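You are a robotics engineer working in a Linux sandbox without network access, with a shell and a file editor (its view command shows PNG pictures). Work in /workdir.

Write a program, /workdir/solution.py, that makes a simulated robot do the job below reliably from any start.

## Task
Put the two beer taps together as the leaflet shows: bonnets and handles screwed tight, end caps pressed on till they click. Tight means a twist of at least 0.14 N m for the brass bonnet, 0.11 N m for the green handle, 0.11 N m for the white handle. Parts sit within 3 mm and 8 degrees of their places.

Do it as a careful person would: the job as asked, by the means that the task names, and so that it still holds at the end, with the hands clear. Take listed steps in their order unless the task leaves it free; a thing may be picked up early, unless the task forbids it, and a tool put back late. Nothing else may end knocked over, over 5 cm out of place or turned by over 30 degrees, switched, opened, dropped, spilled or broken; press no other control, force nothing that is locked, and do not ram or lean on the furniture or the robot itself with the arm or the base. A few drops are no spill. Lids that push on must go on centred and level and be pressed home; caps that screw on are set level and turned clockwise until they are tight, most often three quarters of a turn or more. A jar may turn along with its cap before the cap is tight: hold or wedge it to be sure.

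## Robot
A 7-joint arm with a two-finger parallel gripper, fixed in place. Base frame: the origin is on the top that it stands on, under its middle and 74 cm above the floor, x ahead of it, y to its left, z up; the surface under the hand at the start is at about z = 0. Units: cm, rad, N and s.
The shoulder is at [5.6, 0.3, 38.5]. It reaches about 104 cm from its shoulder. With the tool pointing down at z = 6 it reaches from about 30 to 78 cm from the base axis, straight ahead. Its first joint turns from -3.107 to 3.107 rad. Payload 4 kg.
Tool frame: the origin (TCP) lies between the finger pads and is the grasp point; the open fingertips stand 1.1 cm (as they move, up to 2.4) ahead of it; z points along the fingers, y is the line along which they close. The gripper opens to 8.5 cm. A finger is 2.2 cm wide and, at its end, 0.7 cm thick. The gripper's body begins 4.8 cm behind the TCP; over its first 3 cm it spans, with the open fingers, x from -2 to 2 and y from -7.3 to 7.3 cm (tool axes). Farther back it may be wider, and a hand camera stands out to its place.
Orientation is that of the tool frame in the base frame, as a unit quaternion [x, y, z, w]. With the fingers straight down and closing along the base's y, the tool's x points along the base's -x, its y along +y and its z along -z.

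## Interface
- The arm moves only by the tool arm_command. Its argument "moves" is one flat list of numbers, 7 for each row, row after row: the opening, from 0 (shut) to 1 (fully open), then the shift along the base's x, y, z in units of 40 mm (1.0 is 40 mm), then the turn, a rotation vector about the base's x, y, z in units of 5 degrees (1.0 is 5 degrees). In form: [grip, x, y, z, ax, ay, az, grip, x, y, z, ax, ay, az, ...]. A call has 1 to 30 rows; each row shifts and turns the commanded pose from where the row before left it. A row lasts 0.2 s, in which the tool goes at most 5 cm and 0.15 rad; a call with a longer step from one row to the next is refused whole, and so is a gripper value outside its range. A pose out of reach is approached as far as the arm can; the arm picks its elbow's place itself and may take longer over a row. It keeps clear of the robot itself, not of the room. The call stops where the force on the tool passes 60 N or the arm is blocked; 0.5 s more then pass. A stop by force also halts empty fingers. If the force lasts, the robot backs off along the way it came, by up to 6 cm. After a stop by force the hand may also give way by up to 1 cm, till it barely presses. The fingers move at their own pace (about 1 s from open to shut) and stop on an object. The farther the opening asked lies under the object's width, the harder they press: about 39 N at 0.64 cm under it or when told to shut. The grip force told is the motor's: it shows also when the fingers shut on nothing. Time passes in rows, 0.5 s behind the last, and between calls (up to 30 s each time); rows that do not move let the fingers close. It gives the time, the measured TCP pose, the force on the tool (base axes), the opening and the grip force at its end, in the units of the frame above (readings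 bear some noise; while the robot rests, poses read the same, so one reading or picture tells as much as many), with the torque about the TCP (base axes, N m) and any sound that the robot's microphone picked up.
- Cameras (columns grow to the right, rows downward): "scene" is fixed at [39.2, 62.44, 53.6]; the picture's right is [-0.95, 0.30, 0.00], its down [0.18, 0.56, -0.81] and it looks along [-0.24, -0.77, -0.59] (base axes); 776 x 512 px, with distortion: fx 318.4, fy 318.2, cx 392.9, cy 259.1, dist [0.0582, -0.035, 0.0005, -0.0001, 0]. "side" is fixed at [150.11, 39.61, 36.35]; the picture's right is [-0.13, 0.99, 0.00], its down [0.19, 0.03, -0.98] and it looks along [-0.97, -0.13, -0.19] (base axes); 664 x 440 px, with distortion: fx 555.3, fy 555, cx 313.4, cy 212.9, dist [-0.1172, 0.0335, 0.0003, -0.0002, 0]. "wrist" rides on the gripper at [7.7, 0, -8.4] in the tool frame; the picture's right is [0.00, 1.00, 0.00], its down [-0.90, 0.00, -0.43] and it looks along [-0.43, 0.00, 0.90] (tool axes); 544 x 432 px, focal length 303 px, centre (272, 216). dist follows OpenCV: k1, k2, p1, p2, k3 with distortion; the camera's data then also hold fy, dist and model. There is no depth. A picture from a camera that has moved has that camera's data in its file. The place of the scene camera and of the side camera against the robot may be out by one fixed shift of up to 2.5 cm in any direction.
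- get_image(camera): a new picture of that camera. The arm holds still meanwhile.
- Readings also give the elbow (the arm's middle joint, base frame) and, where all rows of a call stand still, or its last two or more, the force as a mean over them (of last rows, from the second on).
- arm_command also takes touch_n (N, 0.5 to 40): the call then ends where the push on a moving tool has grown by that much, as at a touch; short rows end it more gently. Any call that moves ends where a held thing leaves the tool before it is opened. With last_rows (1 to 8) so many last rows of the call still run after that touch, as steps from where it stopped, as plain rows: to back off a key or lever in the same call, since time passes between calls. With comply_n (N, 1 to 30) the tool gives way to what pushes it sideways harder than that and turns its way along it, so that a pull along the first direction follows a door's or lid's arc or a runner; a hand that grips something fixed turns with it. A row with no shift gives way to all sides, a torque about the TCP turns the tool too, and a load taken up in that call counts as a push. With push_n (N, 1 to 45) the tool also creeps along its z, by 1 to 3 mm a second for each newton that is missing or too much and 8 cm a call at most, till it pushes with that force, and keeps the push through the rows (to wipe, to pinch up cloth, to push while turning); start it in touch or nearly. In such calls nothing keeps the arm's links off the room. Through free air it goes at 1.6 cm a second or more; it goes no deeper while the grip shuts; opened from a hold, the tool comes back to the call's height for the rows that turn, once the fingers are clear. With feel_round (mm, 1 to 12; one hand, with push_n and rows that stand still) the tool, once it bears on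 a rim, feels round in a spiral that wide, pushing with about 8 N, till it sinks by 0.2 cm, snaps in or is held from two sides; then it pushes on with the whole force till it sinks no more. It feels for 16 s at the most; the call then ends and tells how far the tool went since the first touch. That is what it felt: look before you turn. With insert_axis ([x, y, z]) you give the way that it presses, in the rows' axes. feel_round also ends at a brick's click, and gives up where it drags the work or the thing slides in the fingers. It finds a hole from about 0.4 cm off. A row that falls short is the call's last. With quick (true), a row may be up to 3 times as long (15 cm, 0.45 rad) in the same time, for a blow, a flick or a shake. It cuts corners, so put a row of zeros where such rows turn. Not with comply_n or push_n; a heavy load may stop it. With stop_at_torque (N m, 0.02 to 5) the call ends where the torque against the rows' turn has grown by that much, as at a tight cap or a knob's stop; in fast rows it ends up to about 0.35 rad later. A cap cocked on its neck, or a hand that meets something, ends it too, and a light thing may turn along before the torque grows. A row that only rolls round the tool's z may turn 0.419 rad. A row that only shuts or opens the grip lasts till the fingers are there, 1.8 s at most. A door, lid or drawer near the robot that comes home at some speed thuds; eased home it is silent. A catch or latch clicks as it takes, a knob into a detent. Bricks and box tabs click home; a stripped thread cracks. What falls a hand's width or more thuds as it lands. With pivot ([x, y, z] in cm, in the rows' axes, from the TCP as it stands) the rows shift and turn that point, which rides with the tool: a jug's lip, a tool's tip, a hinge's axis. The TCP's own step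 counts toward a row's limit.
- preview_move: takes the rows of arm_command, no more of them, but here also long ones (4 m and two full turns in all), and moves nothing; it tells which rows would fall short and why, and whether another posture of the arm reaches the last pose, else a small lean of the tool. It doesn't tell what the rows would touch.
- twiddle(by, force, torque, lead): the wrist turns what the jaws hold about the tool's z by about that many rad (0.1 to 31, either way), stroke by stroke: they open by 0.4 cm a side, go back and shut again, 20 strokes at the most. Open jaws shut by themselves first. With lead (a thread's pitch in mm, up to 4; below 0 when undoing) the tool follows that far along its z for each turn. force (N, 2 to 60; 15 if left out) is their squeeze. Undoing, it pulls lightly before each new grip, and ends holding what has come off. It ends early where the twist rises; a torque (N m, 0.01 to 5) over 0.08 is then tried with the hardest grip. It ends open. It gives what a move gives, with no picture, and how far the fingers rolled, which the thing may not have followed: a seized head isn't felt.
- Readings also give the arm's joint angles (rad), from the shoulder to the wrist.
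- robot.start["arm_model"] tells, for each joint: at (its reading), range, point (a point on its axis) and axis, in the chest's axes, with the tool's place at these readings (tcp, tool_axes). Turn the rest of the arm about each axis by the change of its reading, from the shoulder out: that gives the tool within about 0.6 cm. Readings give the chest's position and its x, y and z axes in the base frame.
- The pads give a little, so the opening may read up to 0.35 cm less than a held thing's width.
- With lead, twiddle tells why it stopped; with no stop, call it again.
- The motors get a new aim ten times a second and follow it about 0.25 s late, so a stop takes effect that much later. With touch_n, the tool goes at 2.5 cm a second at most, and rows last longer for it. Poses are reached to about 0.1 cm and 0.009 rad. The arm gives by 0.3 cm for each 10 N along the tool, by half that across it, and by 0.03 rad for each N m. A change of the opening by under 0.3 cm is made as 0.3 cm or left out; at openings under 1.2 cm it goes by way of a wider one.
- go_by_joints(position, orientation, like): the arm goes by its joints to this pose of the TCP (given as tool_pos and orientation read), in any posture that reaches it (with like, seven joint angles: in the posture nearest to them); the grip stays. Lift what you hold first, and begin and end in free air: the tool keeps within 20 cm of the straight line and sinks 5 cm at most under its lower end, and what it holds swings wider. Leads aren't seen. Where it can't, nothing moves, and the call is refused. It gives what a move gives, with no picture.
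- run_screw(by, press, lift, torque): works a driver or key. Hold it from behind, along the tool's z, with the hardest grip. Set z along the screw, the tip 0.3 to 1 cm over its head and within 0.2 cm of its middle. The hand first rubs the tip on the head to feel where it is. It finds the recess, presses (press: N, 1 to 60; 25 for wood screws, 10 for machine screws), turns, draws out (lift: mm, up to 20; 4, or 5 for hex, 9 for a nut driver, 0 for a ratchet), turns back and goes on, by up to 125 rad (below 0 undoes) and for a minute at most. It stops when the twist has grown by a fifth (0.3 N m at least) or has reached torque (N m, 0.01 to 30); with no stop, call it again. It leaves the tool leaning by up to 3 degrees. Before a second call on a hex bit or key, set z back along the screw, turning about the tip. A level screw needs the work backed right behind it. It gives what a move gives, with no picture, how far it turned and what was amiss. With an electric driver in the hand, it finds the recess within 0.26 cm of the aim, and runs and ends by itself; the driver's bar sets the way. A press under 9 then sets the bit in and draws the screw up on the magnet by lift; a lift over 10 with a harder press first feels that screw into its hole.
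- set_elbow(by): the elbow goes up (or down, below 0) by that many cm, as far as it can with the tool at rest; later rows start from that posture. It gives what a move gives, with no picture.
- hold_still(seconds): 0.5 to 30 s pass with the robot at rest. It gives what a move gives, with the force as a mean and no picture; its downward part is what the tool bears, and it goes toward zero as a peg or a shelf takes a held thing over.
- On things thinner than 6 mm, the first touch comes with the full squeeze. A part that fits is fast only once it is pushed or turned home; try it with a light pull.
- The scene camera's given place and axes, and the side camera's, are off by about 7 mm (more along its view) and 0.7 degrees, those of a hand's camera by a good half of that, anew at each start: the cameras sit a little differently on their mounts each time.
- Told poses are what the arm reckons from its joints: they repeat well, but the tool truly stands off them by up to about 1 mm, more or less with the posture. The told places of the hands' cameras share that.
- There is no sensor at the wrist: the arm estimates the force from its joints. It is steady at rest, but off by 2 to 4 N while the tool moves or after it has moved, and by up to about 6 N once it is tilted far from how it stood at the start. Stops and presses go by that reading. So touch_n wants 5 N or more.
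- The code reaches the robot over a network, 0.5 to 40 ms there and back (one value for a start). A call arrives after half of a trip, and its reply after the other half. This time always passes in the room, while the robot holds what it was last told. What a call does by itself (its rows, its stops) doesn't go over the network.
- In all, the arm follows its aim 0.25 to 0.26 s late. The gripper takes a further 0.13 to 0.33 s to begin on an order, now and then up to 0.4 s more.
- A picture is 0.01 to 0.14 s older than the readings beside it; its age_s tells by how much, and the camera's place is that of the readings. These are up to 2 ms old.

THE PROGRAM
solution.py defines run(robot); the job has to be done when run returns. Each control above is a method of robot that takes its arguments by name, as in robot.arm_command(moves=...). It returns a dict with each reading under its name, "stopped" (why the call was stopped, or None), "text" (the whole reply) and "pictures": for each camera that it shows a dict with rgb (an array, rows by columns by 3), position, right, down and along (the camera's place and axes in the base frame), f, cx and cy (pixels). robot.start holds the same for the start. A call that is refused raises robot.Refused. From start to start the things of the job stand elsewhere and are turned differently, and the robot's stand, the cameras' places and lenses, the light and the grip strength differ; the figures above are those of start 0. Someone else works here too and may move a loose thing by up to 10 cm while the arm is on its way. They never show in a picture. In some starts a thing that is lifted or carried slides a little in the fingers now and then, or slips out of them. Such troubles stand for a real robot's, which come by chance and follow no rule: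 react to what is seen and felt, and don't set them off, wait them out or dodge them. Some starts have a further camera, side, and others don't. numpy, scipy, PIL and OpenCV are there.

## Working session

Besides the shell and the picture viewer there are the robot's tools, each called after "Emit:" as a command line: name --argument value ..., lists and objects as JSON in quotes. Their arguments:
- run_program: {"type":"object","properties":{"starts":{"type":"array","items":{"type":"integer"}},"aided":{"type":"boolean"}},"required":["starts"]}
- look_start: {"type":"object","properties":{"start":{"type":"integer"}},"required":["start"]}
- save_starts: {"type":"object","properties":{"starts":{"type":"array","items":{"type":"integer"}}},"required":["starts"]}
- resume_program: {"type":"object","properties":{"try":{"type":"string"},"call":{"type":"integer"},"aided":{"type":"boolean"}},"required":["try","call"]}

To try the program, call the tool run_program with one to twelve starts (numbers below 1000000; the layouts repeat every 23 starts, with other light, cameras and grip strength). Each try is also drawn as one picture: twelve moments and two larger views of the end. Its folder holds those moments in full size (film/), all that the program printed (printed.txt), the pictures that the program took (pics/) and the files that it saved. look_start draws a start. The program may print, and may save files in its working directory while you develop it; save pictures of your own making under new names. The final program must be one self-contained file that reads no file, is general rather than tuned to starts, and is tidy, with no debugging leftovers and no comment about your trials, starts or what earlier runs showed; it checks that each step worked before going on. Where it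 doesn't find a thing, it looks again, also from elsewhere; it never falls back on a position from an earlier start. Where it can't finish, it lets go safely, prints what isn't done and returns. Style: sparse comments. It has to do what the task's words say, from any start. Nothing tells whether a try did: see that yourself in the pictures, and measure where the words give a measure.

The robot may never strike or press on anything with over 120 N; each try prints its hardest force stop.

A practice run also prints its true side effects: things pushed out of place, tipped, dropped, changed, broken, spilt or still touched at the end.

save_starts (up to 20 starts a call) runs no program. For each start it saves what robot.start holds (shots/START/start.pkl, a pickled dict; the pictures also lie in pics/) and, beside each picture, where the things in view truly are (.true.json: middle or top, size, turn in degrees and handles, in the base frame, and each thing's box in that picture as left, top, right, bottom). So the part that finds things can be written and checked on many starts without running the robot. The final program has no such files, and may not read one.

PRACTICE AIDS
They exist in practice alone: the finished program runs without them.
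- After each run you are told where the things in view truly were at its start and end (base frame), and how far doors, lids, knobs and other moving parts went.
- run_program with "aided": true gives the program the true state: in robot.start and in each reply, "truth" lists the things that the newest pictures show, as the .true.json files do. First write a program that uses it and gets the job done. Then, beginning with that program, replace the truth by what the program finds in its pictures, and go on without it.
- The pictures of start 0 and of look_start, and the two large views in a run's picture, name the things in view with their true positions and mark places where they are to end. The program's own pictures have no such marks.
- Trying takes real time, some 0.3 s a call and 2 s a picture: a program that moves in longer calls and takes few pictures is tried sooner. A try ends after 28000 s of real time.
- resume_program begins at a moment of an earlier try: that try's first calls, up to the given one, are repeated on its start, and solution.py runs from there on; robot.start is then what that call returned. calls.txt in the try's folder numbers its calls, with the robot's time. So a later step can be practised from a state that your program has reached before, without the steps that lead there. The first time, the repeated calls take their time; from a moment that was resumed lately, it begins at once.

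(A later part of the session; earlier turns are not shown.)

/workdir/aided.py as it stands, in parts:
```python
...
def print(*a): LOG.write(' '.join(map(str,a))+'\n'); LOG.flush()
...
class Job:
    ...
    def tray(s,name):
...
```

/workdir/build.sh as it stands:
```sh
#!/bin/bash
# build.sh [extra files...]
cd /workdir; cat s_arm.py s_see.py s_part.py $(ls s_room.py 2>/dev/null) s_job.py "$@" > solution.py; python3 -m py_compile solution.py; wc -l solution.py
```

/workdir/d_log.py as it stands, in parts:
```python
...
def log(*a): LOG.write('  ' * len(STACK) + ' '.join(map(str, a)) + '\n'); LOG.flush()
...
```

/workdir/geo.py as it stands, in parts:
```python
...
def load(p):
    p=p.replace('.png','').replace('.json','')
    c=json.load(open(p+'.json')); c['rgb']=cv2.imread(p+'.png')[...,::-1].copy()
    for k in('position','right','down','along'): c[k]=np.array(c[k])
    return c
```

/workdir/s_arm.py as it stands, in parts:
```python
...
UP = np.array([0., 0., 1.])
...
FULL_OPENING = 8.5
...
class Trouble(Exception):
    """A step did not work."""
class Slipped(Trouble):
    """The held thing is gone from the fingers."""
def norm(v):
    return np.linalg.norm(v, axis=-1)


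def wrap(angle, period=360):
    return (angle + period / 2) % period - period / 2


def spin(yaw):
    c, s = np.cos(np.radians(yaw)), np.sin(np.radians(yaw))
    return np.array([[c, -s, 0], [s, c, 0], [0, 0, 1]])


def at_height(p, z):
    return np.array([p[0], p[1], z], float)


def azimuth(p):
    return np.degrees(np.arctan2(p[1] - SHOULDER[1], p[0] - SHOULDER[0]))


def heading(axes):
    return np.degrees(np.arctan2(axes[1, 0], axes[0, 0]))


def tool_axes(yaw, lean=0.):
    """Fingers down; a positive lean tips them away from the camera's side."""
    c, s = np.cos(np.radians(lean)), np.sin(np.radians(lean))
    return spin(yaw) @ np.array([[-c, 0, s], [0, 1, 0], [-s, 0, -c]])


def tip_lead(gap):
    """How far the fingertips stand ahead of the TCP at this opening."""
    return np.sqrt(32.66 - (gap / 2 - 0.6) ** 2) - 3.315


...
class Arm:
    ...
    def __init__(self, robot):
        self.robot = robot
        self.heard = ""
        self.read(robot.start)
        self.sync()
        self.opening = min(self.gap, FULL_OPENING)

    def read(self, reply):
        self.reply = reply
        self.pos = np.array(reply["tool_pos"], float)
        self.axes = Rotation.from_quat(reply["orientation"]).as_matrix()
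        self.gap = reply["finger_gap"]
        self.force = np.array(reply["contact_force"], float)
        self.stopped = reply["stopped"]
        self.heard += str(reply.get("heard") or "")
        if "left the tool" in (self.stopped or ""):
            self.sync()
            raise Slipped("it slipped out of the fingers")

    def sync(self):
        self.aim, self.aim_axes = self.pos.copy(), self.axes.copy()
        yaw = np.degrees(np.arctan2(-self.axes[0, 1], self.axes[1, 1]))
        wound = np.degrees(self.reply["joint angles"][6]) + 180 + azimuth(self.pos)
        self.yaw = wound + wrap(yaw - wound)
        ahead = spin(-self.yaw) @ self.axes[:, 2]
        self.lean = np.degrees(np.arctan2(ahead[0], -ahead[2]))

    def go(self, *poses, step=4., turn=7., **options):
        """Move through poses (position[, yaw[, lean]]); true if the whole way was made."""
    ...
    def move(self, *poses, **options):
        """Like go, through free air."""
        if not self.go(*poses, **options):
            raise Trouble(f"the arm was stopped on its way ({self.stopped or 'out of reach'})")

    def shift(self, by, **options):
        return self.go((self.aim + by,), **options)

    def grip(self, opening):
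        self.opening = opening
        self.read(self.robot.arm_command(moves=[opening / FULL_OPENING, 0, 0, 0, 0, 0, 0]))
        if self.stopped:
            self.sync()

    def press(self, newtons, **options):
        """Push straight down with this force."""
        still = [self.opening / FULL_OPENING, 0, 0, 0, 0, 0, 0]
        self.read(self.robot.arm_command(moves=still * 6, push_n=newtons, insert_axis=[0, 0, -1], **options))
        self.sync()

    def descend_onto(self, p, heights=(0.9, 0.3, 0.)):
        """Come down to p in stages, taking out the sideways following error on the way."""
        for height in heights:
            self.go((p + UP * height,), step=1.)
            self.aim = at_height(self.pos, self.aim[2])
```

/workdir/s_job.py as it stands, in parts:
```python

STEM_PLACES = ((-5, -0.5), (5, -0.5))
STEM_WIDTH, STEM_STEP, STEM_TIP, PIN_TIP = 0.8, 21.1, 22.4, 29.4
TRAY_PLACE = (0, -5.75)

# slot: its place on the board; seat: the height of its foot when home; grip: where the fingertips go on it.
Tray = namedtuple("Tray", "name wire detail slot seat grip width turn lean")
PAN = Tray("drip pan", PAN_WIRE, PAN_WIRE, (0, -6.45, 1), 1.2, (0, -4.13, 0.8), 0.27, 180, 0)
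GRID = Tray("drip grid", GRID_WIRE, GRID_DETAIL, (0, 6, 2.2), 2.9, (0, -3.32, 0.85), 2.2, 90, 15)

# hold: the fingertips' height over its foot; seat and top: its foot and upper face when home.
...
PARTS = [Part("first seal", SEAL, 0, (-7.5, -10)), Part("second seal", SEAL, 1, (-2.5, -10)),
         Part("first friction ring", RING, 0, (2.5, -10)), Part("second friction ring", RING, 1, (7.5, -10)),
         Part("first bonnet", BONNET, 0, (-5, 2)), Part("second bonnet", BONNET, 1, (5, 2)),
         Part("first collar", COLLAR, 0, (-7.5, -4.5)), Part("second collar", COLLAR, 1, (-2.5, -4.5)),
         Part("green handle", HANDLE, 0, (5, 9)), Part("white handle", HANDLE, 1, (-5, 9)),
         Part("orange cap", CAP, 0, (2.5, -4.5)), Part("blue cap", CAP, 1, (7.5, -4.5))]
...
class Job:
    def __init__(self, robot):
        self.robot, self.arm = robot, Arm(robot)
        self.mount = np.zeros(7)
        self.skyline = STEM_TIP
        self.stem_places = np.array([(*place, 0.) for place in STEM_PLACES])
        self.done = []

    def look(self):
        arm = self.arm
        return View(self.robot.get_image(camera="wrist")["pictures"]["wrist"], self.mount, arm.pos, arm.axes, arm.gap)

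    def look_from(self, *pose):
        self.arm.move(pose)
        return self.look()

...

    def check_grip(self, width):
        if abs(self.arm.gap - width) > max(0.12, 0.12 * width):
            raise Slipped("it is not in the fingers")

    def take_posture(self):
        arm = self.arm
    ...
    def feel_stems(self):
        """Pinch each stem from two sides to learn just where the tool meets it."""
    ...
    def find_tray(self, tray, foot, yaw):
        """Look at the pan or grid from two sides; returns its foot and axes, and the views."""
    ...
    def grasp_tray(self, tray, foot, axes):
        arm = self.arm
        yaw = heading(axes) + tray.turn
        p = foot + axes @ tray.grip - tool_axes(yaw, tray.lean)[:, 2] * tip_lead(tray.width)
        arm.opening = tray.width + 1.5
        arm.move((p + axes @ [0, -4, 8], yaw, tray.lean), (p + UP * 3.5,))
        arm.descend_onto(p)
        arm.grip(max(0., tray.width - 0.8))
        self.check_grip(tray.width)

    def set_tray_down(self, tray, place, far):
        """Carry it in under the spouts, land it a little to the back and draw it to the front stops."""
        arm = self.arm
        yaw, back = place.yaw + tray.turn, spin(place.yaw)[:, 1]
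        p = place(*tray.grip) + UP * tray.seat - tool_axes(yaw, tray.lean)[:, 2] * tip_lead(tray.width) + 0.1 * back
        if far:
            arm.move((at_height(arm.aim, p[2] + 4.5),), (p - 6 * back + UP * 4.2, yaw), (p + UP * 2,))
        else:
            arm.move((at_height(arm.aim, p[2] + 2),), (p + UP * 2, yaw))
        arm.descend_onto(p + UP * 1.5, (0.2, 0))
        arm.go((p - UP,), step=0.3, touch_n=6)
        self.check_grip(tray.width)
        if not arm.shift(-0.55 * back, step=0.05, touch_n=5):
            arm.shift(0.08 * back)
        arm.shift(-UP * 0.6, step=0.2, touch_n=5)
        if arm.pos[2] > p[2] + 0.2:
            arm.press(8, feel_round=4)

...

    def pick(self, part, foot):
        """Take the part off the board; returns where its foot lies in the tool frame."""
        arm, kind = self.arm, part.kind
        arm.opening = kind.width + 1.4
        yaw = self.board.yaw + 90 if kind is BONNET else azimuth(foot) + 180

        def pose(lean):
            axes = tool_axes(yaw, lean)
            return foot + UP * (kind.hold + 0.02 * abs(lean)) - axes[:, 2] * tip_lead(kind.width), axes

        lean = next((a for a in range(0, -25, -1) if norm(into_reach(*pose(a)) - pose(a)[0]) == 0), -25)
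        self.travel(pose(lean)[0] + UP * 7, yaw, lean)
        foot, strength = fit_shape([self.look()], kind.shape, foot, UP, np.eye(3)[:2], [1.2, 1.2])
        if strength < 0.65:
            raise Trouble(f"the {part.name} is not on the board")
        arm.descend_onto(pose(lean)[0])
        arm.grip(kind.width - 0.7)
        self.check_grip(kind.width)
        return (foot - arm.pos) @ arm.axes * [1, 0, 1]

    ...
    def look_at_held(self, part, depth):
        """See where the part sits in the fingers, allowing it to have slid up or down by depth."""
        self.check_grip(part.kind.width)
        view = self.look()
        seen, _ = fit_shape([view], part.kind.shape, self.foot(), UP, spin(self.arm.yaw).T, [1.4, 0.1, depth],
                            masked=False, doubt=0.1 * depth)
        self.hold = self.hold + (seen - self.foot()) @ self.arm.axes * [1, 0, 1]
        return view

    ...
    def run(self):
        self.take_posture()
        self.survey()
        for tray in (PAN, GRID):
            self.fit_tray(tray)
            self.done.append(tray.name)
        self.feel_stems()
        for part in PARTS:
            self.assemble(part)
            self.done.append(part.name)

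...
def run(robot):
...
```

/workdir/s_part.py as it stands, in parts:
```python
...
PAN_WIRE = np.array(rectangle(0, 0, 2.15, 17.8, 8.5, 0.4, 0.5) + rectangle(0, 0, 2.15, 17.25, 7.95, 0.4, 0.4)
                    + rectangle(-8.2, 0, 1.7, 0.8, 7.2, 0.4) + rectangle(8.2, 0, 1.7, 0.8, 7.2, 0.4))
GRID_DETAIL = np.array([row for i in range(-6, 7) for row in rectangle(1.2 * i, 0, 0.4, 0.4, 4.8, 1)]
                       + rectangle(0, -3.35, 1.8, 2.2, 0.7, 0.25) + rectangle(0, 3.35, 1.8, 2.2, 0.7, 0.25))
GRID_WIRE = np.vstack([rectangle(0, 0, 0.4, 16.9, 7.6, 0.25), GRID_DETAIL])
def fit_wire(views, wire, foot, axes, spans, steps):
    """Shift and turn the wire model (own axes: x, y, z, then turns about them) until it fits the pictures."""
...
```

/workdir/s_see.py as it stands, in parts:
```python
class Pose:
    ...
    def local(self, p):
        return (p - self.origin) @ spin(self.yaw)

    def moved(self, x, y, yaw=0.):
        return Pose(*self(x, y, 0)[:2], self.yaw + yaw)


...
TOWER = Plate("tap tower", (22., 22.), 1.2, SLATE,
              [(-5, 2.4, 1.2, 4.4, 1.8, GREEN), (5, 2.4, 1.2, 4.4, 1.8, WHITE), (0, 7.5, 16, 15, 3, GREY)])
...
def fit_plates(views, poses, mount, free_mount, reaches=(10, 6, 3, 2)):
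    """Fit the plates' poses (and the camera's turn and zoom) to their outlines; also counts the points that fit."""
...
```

Emit:
run_program --starts '[0,10,11,12]' --aided true

```text
start 0: the program ran to its end; ended at 1034 s after 437 calls; force stops 0; side effects: none; picture: runs/026_start0/film.png
truly, at the start (base frame, cm): tap tower middle [49.4, 12.8, 11.2], turned 42.0 degrees; drip pan middle [35.0, -12.7, 2.1], turned 30.0 degrees; drip grid middle [28.7, -1.9, 3.1], turned 30.0 degrees; rubber seal middle [67.5, 18.1, 1.4], turned 45.0 degrees; friction ring middle [74.6, 25.1, 1.4], turned 45.0 degrees; steel collar middle [63.6, 21.9, 1.7], turned 45.0 degrees; rubber seal middle [71.1, 21.6, 1.4], turned 45.0 degrees; friction ring middle [78.1, 28.7, 1.4], turned 45.0 degrees; steel collar middle [67.2, 25.5, 1.7], turned 45.0 degrees; brass bonnet middle [60.8, 28.3, 2.4], turned 45.0 degrees; green handle middle [62.9, 40.3, 5.1], turned 45.0 degrees; orange end cap middle [70.7, 29.0, 1.9], turned 45.0 degrees; brass bonnet middle [67.9, 35.4, 2.4], turned 45.0 degrees; white handle middle [55.8, 33.3, 5.1], turned 45.0 degrees; blue end cap middle [74.2, 32.6, 1.9], turned 45.0 degrees; drip tray board middle [31.7, -7.1, 1.1], turned 30.0 degrees
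truly, at the end (base frame, cm): tap tower middle [49.4, 12.8, 11.2], turned 42.0 degrees; drip pan middle [53.4, 8.4, 2.3], turned 42.0 degrees; drip grid middle [53.4, 8.2, 3.8], turned 42.0 degrees; rubber seal middle [46.1, 9.0, 18.1], turned 57.0 degrees; friction ring middle [46.0, 9.0, 18.9], turned 68.0 degrees; steel collar middle [46.0, 9.1, 20.5], turned 67.0 degrees; rubber seal middle [53.5, 15.8, 18.1], turned 95.0 degrees; friction ring middle [53.4, 15.7, 18.9], turned 79.0 degrees; steel collar middle [53.3, 15.7, 20.5], turned 72.0 degrees; brass bonnet middle [46.0, 9.0, 18.4], turned 126.0 degrees; green handle middle [46.0, 9.0, 25.3], turned 55.0 degrees; orange end cap middle [46.0, 9.0, 29.6], turned 63.0 degrees; brass bonnet middle [53.4, 15.8, 18.4], turned 133.0 degrees; white handle middle [53.4, 15.8, 25.3], turned 56.0 degrees; blue end cap middle [53.4, 15.8, 29.6], turned 68.0 degrees; tap parts board middle [65.7, 30.4, 1.1], turned 45.0 degrees

start 10: the program ran to its end; ended at 1008 s after 424 calls; force stops 0; side effects: none; picture: runs/026_start10/film.png
truly, at the start (base frame, cm): tap tower middle [49.6, 9.4, 11.2], turned 51.0 degrees; drip pan middle [34.8, -12.2, 2.1], turned 41.0 degrees; drip grid middle [26.5, -2.8, 3.1], turned 41.0 degrees; rubber seal middle [67.5, 18.1, 1.4], turned 45.0 degrees; friction ring middle [74.6, 25.1, 1.4], turned 45.0 degrees; steel collar middle [63.6, 21.9, 1.7], turned 45.0 degrees; rubber seal middle [71.1, 21.6, 1.4], turned 45.0 degrees; friction ring middle [78.1, 28.7, 1.4], turned 45.0 degrees; steel collar middle [67.2, 25.5, 1.7], turned 45.0 degrees; brass bonnet middle [60.8, 28.3, 2.4], turned 45.0 degrees; green handle middle [62.9, 40.3,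 5.1], turned 45.0 degrees; orange end cap middle [70.7, 29.0, 1.9], turned 45.0 degrees; brass bonnet middle [67.9, 35.4, 2.4], turned 45.0 degrees; white handle middle [55.8, 33.3, 5.1], turned 45.0 degrees; blue end cap middle [74.2, 32.6, 1.9], turned 45.0 degrees; left curtain middle [14.2, 59.9, 43.4], slid to 64.46 (shut 0.0, open 80.6)
truly, at the end (base frame, cm): tap tower middle [49.6, 9.4, 11.2], turned 51.0 degrees; drip pan middle [54.3, 5.8, 2.3], turned 51.0 degrees; drip grid middle [54.4, 5.7, 3.8], turned 51.0 degrees; rubber seal middle [46.9, 5.2, 18.1], turned 109.0 degrees; friction ring middle [46.9, 5.2, 18.9], turned 60.0 degrees; steel collar middle [46.9, 5.2, 20.5], turned 75.0 degrees; rubber seal middle [53.2, 13.0, 18.1], turned 62.0 degrees; friction ring middle [53.1, 13.0, 18.9], turned 75.0 degrees; steel collar middle [53.1, 13.0, 20.5], turned 72.0 degrees; brass bonnet middle [46.9, 5.2, 18.4], turned 145.0 degrees; green handle middle [46.9, 5.2, 25.3], turned 65.0 degrees; orange end cap middle [46.9, 5.2, 29.6], turned 73.0 degrees; brass bonnet middle [53.1, 13.0, 18.4], turned 142.0 degrees; white handle middle [53.1, 13.0, 25.3], turned 64.0 degrees; blue end cap middle [53.1, 13.0, 29.6], turned 79.0 degrees
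truly, parts that move: left curtain slides from 0 (shut) to 806 (open) mm: 644.6 at the start, 644.6 to 644.6 on the way, 644.6 at the end

start 11: the program ran to its end; ended at 1028 s after 455 calls; force stops 0; side effects: none; picture: runs/026_start11/film.png
truly, at the start (base frame, cm): tap tower middle [47.8, 10.6, 11.2], turned 33.0 degrees; drip pan middle [34.3, -14.1, 2.1], turned 55.0 degrees; drip grid middle [24.1, -6.9, 3.1], turned 55.0 degrees; rubber seal middle [67.5, 18.0, 1.4], turned 45.0 degrees; friction ring middle [74.6, 25.1, 1.4], turned 45.0 degrees; steel collar middle [63.6, 21.9, 1.7], turned 45.0 degrees; rubber seal middle [71.1, 21.6, 1.4], turned 45.0 degrees; friction ring middle [78.1, 28.6, 1.4], turned 45.0 degrees; steel collar middle [67.2, 25.5, 1.7], turned 45.0 degrees; brass bonnet middle [60.8, 28.3, 2.4], turned 45.0 degrees; green handle middle [62.9, 40.3, 5.1], turned 45.0 degrees; orange end cap middle [70.7, 29.0, 1.9], turned 45.0 degrees; brass bonnet middle [67.9, 35.4, 2.4], turned 45.0 degrees; white handle middle [55.9, 33.2, 5.1], turned 45.0 degrees; blue end cap middle [74.2, 32.5, 1.9], turned 45.0 degrees; left curtain middle [14.2, 59.9, 43.4], slid to 64.46 (shut 0.0, open 80.6)
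truly, at the end (base frame, cm): tap tower middle [47.8, 10.6, 11.2], turned 33.0 degrees; drip pan middle [51.1, 5.7, 2.3], turned 33.0 degrees; drip grid middle [51.2, 5.6, 3.8], turned 33.0 degrees; rubber seal middle [44.0, 7.4, 18.1], turned 41.0 degrees; friction ring middle [44.0, 7.4, 18.9], turned 59.0 degrees; steel collar middle [43.9, 7.4, 20.5], turned 69.0 degrees; rubber seal middle [52.3, 12.9, 18.1], turned 93.0 degrees; friction ring middle [52.3, 12.9, 18.9], turned 57.0 degrees; steel collar middle [52.3, 12.9, 20.5], turned 58.0 degrees; brass bonnet middle [43.9, 7.4, 18.4], turned 117.0 degrees; green handle middle [43.9, 7.4, 25.3], turned 46.0 degrees; orange end cap middle [43.9, 7.4, 29.6], turned 56.0 degrees; brass bonnet middle [52.3, 12.9, 18.4], turned 125.0 degrees; white handle middle [52.3, 12.9, 25.3], turned 45.0 degrees; blue end cap middle [74.2, 32.5, 1.9], turned 45.0 degrees; tap parts board middle [65.7, 30.4, 1.1], turned 45.0 degrees
truly, parts that move: left curtain slides from 0 (shut) to 806 (open) mm: 644.6 at the start, 644.6 to 644.6 on the way, 644.6 at the end
Stopped: the orange cap is not on the board. Not done: orange cap, blue cap.

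start 12: the program ran to its end; ended at 1106 s after 426 calls; force stops 0; side effects: none; picture: runs/026_start12/film.png
truly, at the start (base frame, cm): tap tower middle [49.4, 8.2, 11.2], turned 44.0 degrees; drip pan middle [30.9, -16.4, 2.1], turned 28.0 degrees; drip grid middle [25.1, -5.3, 3.1], turned 28.0 degrees; rubber seal middle [66.7, 18.3, 1.4], turned 44.0 degrees; friction ring middle [73.9, 25.3, 1.4], turned 44.0 degrees; steel collar middle [62.9, 22.3, 1.7], turned 44.0 degrees; rubber seal middle [70.3, 21.8, 1.4], turned 44.0 degrees; friction ring middle [77.5, 28.8, 1.4], turned 44.0 degrees; steel collar middle [66.5, 25.8, 1.7], turned 44.0 degrees; brass bonnet middle [60.2, 28.7, 2.4], turned 44.0 degrees; green handle middle [62.5, 40.7, 5.1], turned 44.0 degrees; orange end cap middle [70.1, 29.3, 1.9], turned 44.0 degrees; brass bonnet middle [67.4, 35.7, 2.4], turned 44.0 degrees; white handle middle [55.3, 33.8, 5.1], turned 44.0 degrees; blue end cap middle [73.7, 32.7, 1.9], turned 44.0 degrees
truly, at the end (base frame, cm): tap tower middle [49.4, 8.0, 11.2], turned 43.0 degrees; drip pan middle [53.4, 4.0, 2.3], turned 43.0 degrees; drip grid middle [53.4, 4.2, 3.8], turned 44.0 degrees; rubber seal middle [46.2, 4.2, 18.1], turned 51.0 degrees; friction ring middle [46.1, 4.3, 18.9], turned 95.0 degrees; steel collar middle [46.1, 4.3, 20.5], turned 78.0 degrees; rubber seal middle [53.4, 11.1, 18.1], turned 104.0 degrees; friction ring middle [53.4, 11.2, 18.9], turned 72.0 degrees; steel collar middle [53.3, 11.2, 20.5], turned 65.0 degrees; brass bonnet middle [46.1, 4.2, 18.4], turned 136.0 degrees; green handle middle [46.1, 4.2, 25.3], turned 56.0 degrees; orange end cap middle [46.1, 4.2, 29.6],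 turned 62.0 degrees; brass bonnet middle [53.4, 11.1, 18.4], turned -120.0 degrees; white handle middle [53.4, 11.1, 25.3], turned 54.0 degrees; blue end cap middle [53.4, 11.1, 29.6], turned 73.0 degrees
```

```bash
cd /workdir && cat > lg.sh <<'EOF'
#!/bin/bash
# lg.sh run.start from-pattern [lines]
r=${1%.*}; s=${1#*.}; f=$(printf "/workdir/runs/%03d_start%s/log.txt" $r $s)
grep -A${3:-40} -m1 -- "$2" $f | sed 's/stopped in row \([0-9]*\): the force on the tool changed by as much as was.*/touch\1/; s/  */ /g' | cut -c1-${4:-170}
EOF
chmod +x lg.sh; ./lg.sh 26.11 "== orange cap" 60; echo; ./lg.sh 26.12 "== drip pan" 50
```

```text
== orange cap call 426 t 988.9
 fit_shape -> ([70.69 28.99 1. ] 1.46) cpu 0.0
 pick -> [ 0.06 -0. 2.41] TRUE [70.7, 28.9, 1.9] y45.0 t0 rel [0.02 0.05 1.51]
 carry -> None TRUE [44.0, 7.5, 32.5] y56.0 t0 rel [ 0.1 -0.02 1.48]
 fit_shape -> ([43.96 7.45 31.59] 1.37) cpu 0.0
 look_at_held -> view hold [ 0.04 -0. 2.39] foot 31.59 TRUE [44.0, 7.5, 32.5] y56.0 t0 rel [ 0.1 -0.02 1.48]
 #438 arm {'touch_n': 6} [44.49 6.56 31.8 ] F [-1.3, -0.2, 0.1] gap 3.0 touch6
 feel_foot -> None hold [ 0.04 -0. 2.4 ] foot 30.93 TRUE [43.9, 7.4, 31.9] y56.0 t0 rel [0.03 0.05 1.43]
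 fit_shape -> ([43.87 7.44 30.93] 1.41) cpu 0.0
 look_at_held -> view hold [ 0.02 -0. 2.4 ] foot 30.93 TRUE [43.9, 7.4, 31.9] y56.0 t0 rel [0.03 0.05 1.43]
 #443 arm {'touch_n': 7} [43.89 7.46 31.24] F [-2.9, -0.1, 0.7] gap 3.0 touch7
 thread -> None hold [ 0.02 -0. 2.4 ] foot 28.84 TRUE [43.9, 7.5, 29.8] y56.0 t0 rel [ 0.03 -0.03 1.44]
 #444 arm {'push_n': 16} [43.93 7.45 31.21] F [-6.7, -1.0, 15.1] gap 3.0 
 drive -> True hold [ 0.02 -0. 2.4 ] foot 28.81 TRUE [44.0, 7.5, 29.7] y56.0 t0 rel [ 0.08 -0.01 1.51]
 #448 arm {'touch_n': 16} [43.93 7.42 33.09] F [-3.0, -2.3, 6.4] gap 0.0 touch4
 #449 arm {'push_n': 28} [43.97 7.38 32.95] F [-8.2, -3.7, 27.8] gap 0.0 HEARD snap 
 click -> True TRUE [43.9, 7.4, 29.6] y56.0 t0 rel [-0.08 -0.05 3.35]
 #450 arm {} [43.9 7.4 33.54] F [-2.2, -1.1, -0.3] gap 0.35 stopped in row 1: the held thing left the tool; the commanded pose is 
 !! feel_top Slipped it slipped out of the fingers TRUE [43.9, 7.4, 29.6] y56.0 t0 rel [-0. 0.01 3.94]
 fit_shape -> ([70.06 28.78 1. ] 0.09) cpu 0.0
 !! pick Trouble the orange cap is not on the board TRUE [43.9, 7.4, 29.6] y56.0 t0 rel [-33.35 8.57 -19.26]
!! assemble Trouble the orange cap is not on the board TRUE [43.9, 7.4, 29.6] y56.0 t0 rel [-33.35 8.57 -19.26]
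withdraw -> None TRUE [43.9, 7.4, 29.6] y56.0 t0 rel [-26.7 8.73 9.72]

== drip pan call 17 t 31.8
 fit_wire -> ([ 30.99 -16.37 0.91] rv[-0.06 0.25 27.83] 1.44) cpu 1.1
 find_tray -> ([ 30.99 -16.37 0.91] rv[-0.06 0.25 27.83] (view view)) TRUE [30.9, -16.4, 2.1] y28.0 t0 rel [-6.46 -0.92 17.01]
 grasp_tray -> None TRUE [30.9, -16.3, 2.1] y28.0 t0 rel [-0.07 -4.14 2.01]
 #31 arm {'touch_n': 6} [56.31 1.23 4.89] F [-0.2, 0.9, -2.4] gap 0.27 touch6
 #32 arm {'touch_n': 5} [56.4 1.07 4.9 ] F [-2.1, 1.7, -2.6] gap 0.27 touch11
 #34 arm {'touch_n': 5} [56.41 1.16 4.87] F [-1.0, 0.2, -2.6] gap 0.27 touch3
 #35 arm {'push_n': 8, 'feel_round': 4} [56.17 0.88 4.72] F [3.8, 12.6, 4.6] gap 0.32 
 set_tray_down -> None TRUE [53.3, 3.8, 2.3] y43.0 t0 rel [-0.22 -4.08 2.43]
 fit_wire -> ([53.37 3.85 1.12] rv[ 0.02 0.29 43.23] 1.80) cpu 1.0
 find_tray -> ([53.37 3.85 1.12] rv[ 0.02 0.29 43.23] (view view)) TRUE [53.3, 3.8, 2.3] y43.0 t0 rel [-7.08 -1.37 16.59]
 fit_wire -> ([53.37 3.86 1.12] rv[-0.04 0.26 43.16] 1.81) cpu 0.6
 fit_plates -> ({P(49.37 8.15 43.6)} [-0.42 0.04 1.09 0.16 0.29 0.04 0. ] {126}) cpu 0.0
fit_tray -> None TRUE [53.3, 3.8, 2.3] y43.0 t0 rel [-7.08 -1.37 16.59]
== drip grid call 41 t 84.7
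 fit_wire -> ([25.26 -5.39 2.18] rv[ 0.74 0.18 27.58] 1.48) cpu 1.3
 find_tray -> ([25.26 -5.39 2.18] rv[ 0.74 0.18 27.58] (view view)) TRUE [25.1, -5.3, 3.1] y28.0 t0 rel [-7.59 -1.07 15.83]
 grasp_tray -> None TRUE [25.1, -5.1, 3.1] y28.0 t0 rel [-3.6 0.11 2.92]
 #54 arm {'touch_n': 6} [56.12 1.38 6.21] F [-0.8, -0.4, -0.3] gap 2.19 touch6
 #55 arm {'touch_n': 5} [56.48 0.92 6.22] F [-1.4, 0.3, -0.9] gap 2.19 
 #56 arm {'touch_n': 5} [56.55 0.95 6.1 ] F [-1.1, 0.4, -0.5] gap 2.19 touch3
 set_tray_down -> None TRUE [53.6, 4.0, 4.2] y43.0 t1 rel [-3.58 0.04 2.97]
 fit_wire -> ([53.77 3.89 3.18] rv[ 2.38 -0.41 42.72] 1.70) cpu 1.3
 find_tray -> ([53.77 3.89 3.18] rv[ 2.38 -0.41 42.72] (view view)) TRUE [53.6, 4.0, 4.1] y43.0 t2 rel [-6.5 -1.31 15.06]
 fit_wire -> ([53.69 3.99 3.19] rv[-1.1 -2.27 43.67] 1.40) cpu 0.4
 fit_plates -> ({P(49.31 8.12 43.6)} [-0.42 0.04 1.09 0.16 0.29 0.04 0. ] {140}) cpu 0.0
 grasp_tray -> None TRUE [53.6, 4.0, 4.1] y43.0 t2 rel [-3.22 0.1 3.32]
 #71 arm {'touch_n': 6} [56.17 1.3 6.43] F [1.0, -0.7, -0.6] gap 2.24 touch7
 #72 arm {'touch_n': 5} [56.48 1.01 6.42] F [-0.9, -0.3, -0.4] gap 2.24 touch11
 #74 arm {'touch_n': 5} [56.43 1.11 6.42] F [-1.2, -0.2, -0.5] gap 2.24 touch3
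 #75 arm {'push_n': 8, 'feel_round': 4} [56.51 0.91 6.05] F [-1.4, -0.5, -0.8] gap 2.19 stopped in row 6: it sank and bears again, or is held from two sides; 
 set_tray_down -> None TRUE [53.7, 3.8, 3.9] y43.0 t2 rel [-3.21 -0.07 3.25]
 fit_wire -> ([53.68 3.88 2.96] rv[ 2.37 0.97 43.72] 1.65) cpu 1.6
 find_tray -> ([53.68 3.88 2.96] rv[ 2.37 0.97 43.72] (view view)) TRUE [53.7, 3.8, 3.8] y43.0 t0 rel [-6.38 -1.41 15.25]
 fit_wire -> ([53.71 3.84 2.9 ] rv[-1.62 -0.77 43.72] 1.47) cpu 0.4
 fit_plates -> ({P(49.37 8.13 43.6)} [-0.42 0.04 1.09 0.16 0.29 0.04 0. ] {134}) cpu 0.1
 grasp_tray -> None TRUE [53.7, 3.9, 3.8] y44.0 t0 rel [-3.16 -0.04 3.25]
 #90 arm {'touch_n': 6} [56.16 1.32 6.6 ] F [0.3, -0.8, -1.0] gap 2.19 touch6
 #91 arm {'touch_n': 5} [56.39 1.1 6.56] F [-1.2, 0.3, -1.6] gap 2.19 touch11
 #93 arm {'touch_n': 5} [56.42 1.22 6.46] F [0.4, -0.3, -0.2] gap 2.19 touch3
 #94 arm {'push_n': 8, 'feel_round': 4} [56.08 1.4 6. ] F [-5.0, -4.9, 7.4] gap 2.19 
 set_tray_down -> None TRUE [53.4, 4.2, 3.8] y43.0 t0 rel [-3.12 -0.01 3.19]
 fit_wire -> ([53.52 4.07 2.94] rv[ 2.35 0.68 43.59] 1.74) cpu 1.5
 find_tray -> ([53.52 4.07 2.94] rv[ 2.35 0.68 43.59] (view view)) TRUE [53.3, 4.2, 3.8] y43.0 t0 rel [-6.61 -0.94 14.87]
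 fit_wire -> ([53.38 4.22 2.91] rv[-1.47 -0.64 43.66] 1.52) cpu 0.4
 fit_plates -> ({P(49.35 8.15 43.6)} [-0.42 0.04 1.09 0.16 0.29 0.04 0. ] {133}) cpu 0.0
fit_tray -> None TRUE [53.3, 4.2, 3.8] y43.0 t0 rel [-6.61 -0.94 14.87]
feel_stems -> None [-5.14 -0.44 4.9 -0.6 ] TRUE [53.3, 4.2, 3.8] y43.0 t0 rel [ 5.18 4.75 17.74]
== first seal call 123 t 233.7
 fit_shape -> ([66.74 18.34 1. ] 1.75) cpu 0.0
 pick -> [-0.14 0. 2.43] TRUE [66.7, 18.4, 1.4] y44.0 t0 rel [-0.15 -0.05 2.03]
```

```bash
cd /workdir && ls start0 start0/pics shots | head -40; cat start0/pics/000_wrist.json | head -c 600; ls shots/0/pics 2>/dev/null; python3 -c "
import json,glob
f=sorted(glob.glob('shots/*/pics/*scene.true.json'))[0]; d=json.load(open(f)); print(f); print(str(d)[:1500])"
```

```text
shots:
0
1
10
11
12
13
14
15
16
17
18
19
2
20
21
22
3
4
5
6
7
8
9

start0:
pics

start0/pics:
000_scene.json
000_scene.png
000_side.json
000_side.png
000_wrist.json
000_wrist.png
{"position": [34.09, -3.5, 47.8], "right": [-0.0002, 1.0, 0.0012], "down": [0.9029, -0.0003, 0.43], "along": [0.43, 0.0013, -0.9029], "f": 302.6, "cx": 272.0, "cy": 216.0, "age_s": 0.116}000_scene.json
000_scene.png
000_scene.true.json
000_side.json
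000_side.png
000_side.true.json
000_wrist.json
000_wrist.png
000_wrist.true.json
shots/0/pics/000_scene.true.json
{'time_s': 0.0, 'things': [{'name': 'tap tower', 'centre': [49.4, 12.8, 11.2], 'size': [22.0, 22.0, 22.4], 'yaw': 42.0, 'tilt': 0, 'foot_top_z': [0.0, 22.4], 'box': [187, 233, 348, 409]}, {'name': 'drip pan', 'centre': [35.0, -12.7, 2.1], 'size': [17.8, 8.5, 2.2], 'yaw': 30.0, 'tilt': 0, 'foot_top_z': [1.0, 3.2], 'box': [289, 229, 360, 267]}, {'name': 'drip grid', 'centre': [28.7, -1.9, 3.1], 'size': [16.9, 7.6, 1.8], 'yaw': 30.0, 'tilt': 0, 'foot_top_z': [2.2, 4.0], 'box': [325, 248, 390, 292]}, {'name': 'rubber seal', 'centre': [67.5, 18.1, 1.4], 'size': [1.8, 1.7, 0.8], 'yaw': 45.0, 'tilt': 0, 'foot_top_z': [1.0, 1.8], 'box': [154, 376, 168, 387]}, {'name': 'friction ring', 'centre': [74.6, 25.1, 1.4], 'size': [1.8, 1.7, 0.8], 'yaw': 45.0, 'tilt': 0, 'foot_top_z': [1.0, 1.8], 'box': [90, 425, 106, 440]}, {'name': 'steel collar', 'centre': [63.6, 21.9, 1.7], 'size': [1.9, 1.8, 1.4], 'yaw': 45.0, 'tilt': 0, 'foot_top_z': [1.0, 2.4], 'box': [173, 386, 189, 401]}, {'name': 'rubber seal', 'centre': [71.1, 21.6, 1.4], 'size': [1.8, 1.7, 0.8], 'yaw': 45.0, 'tilt': 0, 'foot_top_z': [1.0, 1.8], 'box': [124, 399, 139, 412]}, {'name': 'friction ring', 'centre': [78.1, 28.7, 1.4], 'size': [1.8, 1.7, 0.8], 'yaw': 45.0, 'tilt': 0, 'foot_top_z': [1.0, 1.8], 'box': [53, 454, 72, 471]}, {'name': 'steel collar', 'centre': [67.2, 25.5, 1.7], 'size': [1.9, 1.8, 1.4], 'yaw': 45.0, 'tilt': 0, 'foot_top_z': [1.0, 2.4], 'box': [141, 411, 160, 428]}, {'name': 'brass bonnet', 'centre': [60.8, 28.3,
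```

View /workdir/start0/pics/000_wrist.png

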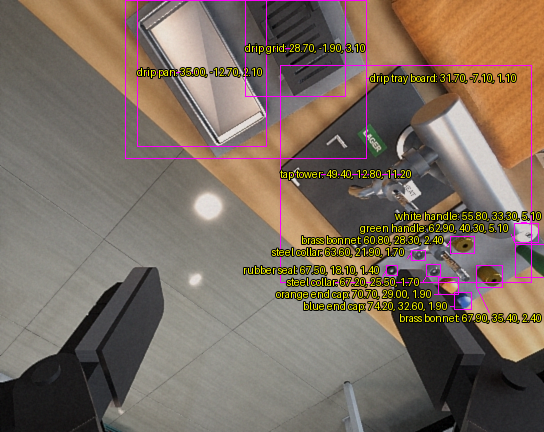

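```bash
cd /workdir && python3 - <<'EOF'
s=open('s_arm.py').read()
s=s.replace('''        self.heard = ""
        self.read(robot.start)''','''        self.heard, self.held_width = "", None
        self.read(robot.start)''')
s=s.replace('''        if "left the tool" in (self.stopped or ""):
            self.sync()
            raise Slipped("it slipped out of the fingers")
''','''        if self.held_width and ("left the tool" in (self.stopped or "") or self.gap < 0.6 * self.held_width):
            self.held_width = None
            self.sync()
            raise Slipped("it slipped out of the fingers")
''')
s=s.replace('''    def grip(self, opening):
        self.opening = opening
''','''    def grip(self, opening):
        self.opening, self.held_width = opening, None
''')
s=s.replace('''    def press(self, newtons''','''    def clamp(self, width):
        self.grip(max(0., width - 0.7))
        if abs(self.gap - width) > max(0.12, 0.12 * width):
            raise Slipped("the fingers missed it")
        self.held_width = width

    def press(self, newtons''')
open('s_arm.py','w').write(s)

s=open('s_job.py').read()
s=s.replace('''    def check_grip(self, width):
        if abs(self.arm.gap - width) > max(0.12, 0.12 * width):
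            raise Slipped("it is not in the fingers")

''','')
s=s.replace('''        arm.grip(max(0., tray.width - 0.8))
        self.check_grip(tray.width)
''','''        arm.clamp(tray.width)
''')
s=s.replace('''        arm.grip(kind.width - 0.7)
        self.check_grip(kind.width)
''','''        arm.clamp(kind.width)
''')
s=s.replace('''        self.check_grip(part.kind.width)
''','')
s=s.replace('''        arm = self.arm
        for _ in range(3):
            arm.read(self.robot.twiddle''','''        arm = self.arm
        arm.held_width = None
        for _ in range(3):
            arm.read(self.robot.twiddle''')
s=s.replace('''# slot: its place on the board; seat: the height of its foot when home; grip: where the fingertips go on it.
Tray = namedtuple("Tray", "name wire detail slot seat grip width turn lean")
PAN = Tray("drip pan", PAN_WIRE, PAN_WIRE, (0, -6.45, 1), 1.2, (0, -4.13, 0.8), 0.27, 180, 0)
GRID = Tray("drip grid", GRID_WIRE, GRID_DETAIL, (0, 6, 2.2), 2.9, (0, -3.32, 0.85), 2.2, 90, 15)
''','''# slot: its place on the board; seat: its foot's height when home; play: its way from there to the front stops;
# grip: where the fingertips go on it.
Tray = namedtuple("Tray", "name wire detail slot seat play grip width turn lean")
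PAN = Tray("drip pan", PAN_WIRE, PAN_WIRE, (0, -6.45, 1), 1.2, 0.18, (0, -4.13, 0.8), 0.27, 180, 0)
GRID = Tray("drip grid", GRID_WIRE, GRID_DETAIL, (0, 6, 2.2), 2.9, 0.3, (0, -3.32, 0.85), 2.2, 90, 15)
''')
a=s.index('    def set_tray_down'); b=s.index('    def pick(')
s=s[:a]+'''    def set_tray_down(self, tray, bed, far, search):
        """Carry it in under the spouts, land it, draw it to the front stops and centre it from there."""
        arm = self.arm
        yaw, back = bed.yaw + tray.turn, spin(bed.yaw)[:, 1]
        p = bed(*tray.grip) + UP * tray.seat - tool_axes(yaw, tray.lean)[:, 2] * tip_lead(tray.width) + 0.05 * back
        if far:
            arm.move((at_height(arm.aim, p[2] + 4.5),), (p - 6 * back + UP * 4.2, yaw), (p + UP * 2,))
        else:
            arm.move((at_height(arm.aim, p[2] + 2),), (p + UP * 2, yaw))
        arm.descend_onto(p + UP * 1.5, (0.2, 0))
        arm.go((p - UP,), step=0.3, touch_n=6)
        if search and arm.pos[2] > p[2] + 0.2:
            arm.press(8, feel_round=4)
        arm.shift(-(tray.play + 0.3) * back, step=0.05, touch_n=5)
        arm.shift(tray.play * back, step=0.05)
        arm.shift(-UP * 0.6, step=0.2, touch_n=5)

    def leave_tray(self, tray, yaw):
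        arm = self.arm
        arm.grip(tray.width + 1.3)
        arm.move((arm.aim + UP * 3,), (arm.aim + spin(yaw) @ [0, -6, 9],))

    def fit_tray(self, tray):
        """Put the pan or grid in its place, looking and correcting until it sits level and centred."""
        foot, yaw = self.tray_board(*tray.slot), self.tray_board.yaw
        for attempt in range(9):
            foot, axes, views = self.find_tray(tray, foot, yaw)
            yaw, place = heading(axes), self.tower.moved(*TRAY_PLACE)
            far, seated = norm(place.local(foot)[:2]) > 3, False
            if not far:
                foot, axes, _ = fit_wire(views, tray.detail, foot, axes, [.1, .1, .1, 4, 1, 1], [.1, .1, .1, 1, 1, 1])
                fit_plates(views, {TOWER.name: self.tower}, self.mount, False, (5, 3, 2))
                off = foot - place(0, 0, tray.seat)
                seated = norm(off) < 0.7 and off[2] < 0.17 and axes[2, 2] > np.cos(np.radians(2.5))
                if seated and norm(off[:2]) < 0.15 + 0.02 * attempt:
                    self.bed = (*self.tower.local(foot)[:2], wrap(heading(axes) - self.tower.yaw, 180))
                    return
            try:
                self.grasp_tray(tray, foot, axes)
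                if seated:
                    self.arm.shift(-at_height(off, 0), step=0.05, touch_n=6)
                else:
                    self.set_tray_down(tray, self.tower.moved(*self.bed), far, search=attempt > 2)
                foot, yaw = place(0, 0, tray.seat), place.yaw
            except Slipped:
                yaw = self.arm.yaw - tray.turn
                tips = self.arm.pos + self.arm.axes[:, 2] * tip_lead(tray.width)
                foot = at_height(tips - spin(yaw) @ tray.grip, foot[2])
            self.leave_tray(tray, yaw)
        raise Trouble(f"the {tray.name} would not settle in its place")

    def sweep(self):
        """Pictures that between them show the table all round the tower and the parts board."""
        arm, views = self.arm, []
        arm.opening = FULL_OPENING
        arm.move((at_height(arm.aim, 36),))
        for x, y in ((-16, -8), (0, -16), (-2, 16), (14, 12), (14, -8), (28, 0)):
            eye = self.tower(x, y, 46)
            yaw = azimuth(eye) + 180
            views.append(self.look_from(eye - tool_axes(yaw, -15) @ CAMERA, yaw, -15))
        return views

'''+s[b:]
s=s.replace('''        self.done = []
''','''        self.bed = (*TRAY_PLACE, 0)
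        self.done = []
''',1)
s=s.replace('''        self.feel_stems()
        for part in PARTS:''','''        self.empty_table = self.sweep()
        self.feel_stems()
        for part in PARTS:''')
s=s.replace('''            raise Trouble(f"the {part.name} is not on the board")''','''            self.sweep()
            raise Trouble(f"the {part.name} is not on the board")''')
s=s.replace("STEM_PLACES = ((-5","CAMERA = np.array([7.7, 0, -8.4])\nSTEM_PLACES = ((-5")
open('s_job.py','w').write(s)
EOF
./build.sh d_log.py; grep -h "fit_plates" runs/026*/log.txt | cut -c1-60 | head -30
```

```text
976 solution.py
  fit_plates -> ({P(49.29 12.70 42.4) P(65.66 30.31 45.0) P(
  fit_plates -> ({P(49.14 12.62 42.2)} [-0.51 -0.2   0.68 -0
  fit_plates -> ({P(49.34 12.79 42.5)} [-0.51 -0.2   0.68 -0
  fit_plates -> ({P(49.37 12.72 42.2)} [-0.51 -0.2   0.68 -0
  fit_plates -> ({P(49.30 12.76 42.1)} [-0.51 -0.2   0.68 -0
  fit_plates -> ({P(49.30 12.77 42.3)} [-0.51 -0.2   0.68 -0
  fit_plates -> ({P(49.59 9.61 51.7) P(65.66 30.67 45.2) P(3
  fit_plates -> ({P(49.53 9.60 51.7)} [-0.13  0.12 -0.2  -0.
  fit_plates -> ({P(49.57 9.60 51.7)} [-0.13  0.12 -0.2  -0.
  fit_plates -> ({P(49.59 9.59 51.8)} [-0.13  0.12 -0.2  -0.
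  fit_plates -> ({P(49.57 9.61 51.7)} [-0.13  0.12 -0.2  -0.
  fit_plates -> ({P(47.81 10.60 33.2) P(65.80 30.47 45.2) P(
  fit_plates -> ({P(47.85 10.63 33.2)} [-0.61 -0.12  0.59  0
  fit_plates -> ({P(47.81 10.64 33.2)} [-0.61 -0.12  0.59  0
  fit_plates -> ({P(47.83 10.64 33.2)} [-0.61 -0.12  0.59  0
  fit_plates -> ({P(47.85 10.63 33.2)} [-0.61 -0.12  0.59  0
  fit_plates -> ({P(47.84 10.64 33.2)} [-0.61 -0.12  0.59  0
  fit_plates -> ({P(47.84 10.66 33.2)} [-0.61 -0.12  0.59  0
  fit_plates -> ({P(47.86 10.64 33.2)} [-0.61 -0.12  0.59  0
  fit_plates -> ({P(47.86 10.66 33.2)} [-0.61 -0.12  0.59  0
  fit_plates -> ({P(49.42 8.19 44.5) P(65.22 30.71 44.1) P(2
  fit_plates -> ({P(49.37 8.15 43.6)} [-0.42  0.04  1.09  0.
  fit_plates -> ({P(49.31 8.12 43.6)} [-0.42  0.04  1.09  0.
  fit_plates -> ({P(49.37 8.13 43.6)} [-0.42  0.04  1.09  0.
  fit_plates -> ({P(49.35 8.15 43.6)} [-0.42  0.04  1.09  0.
```

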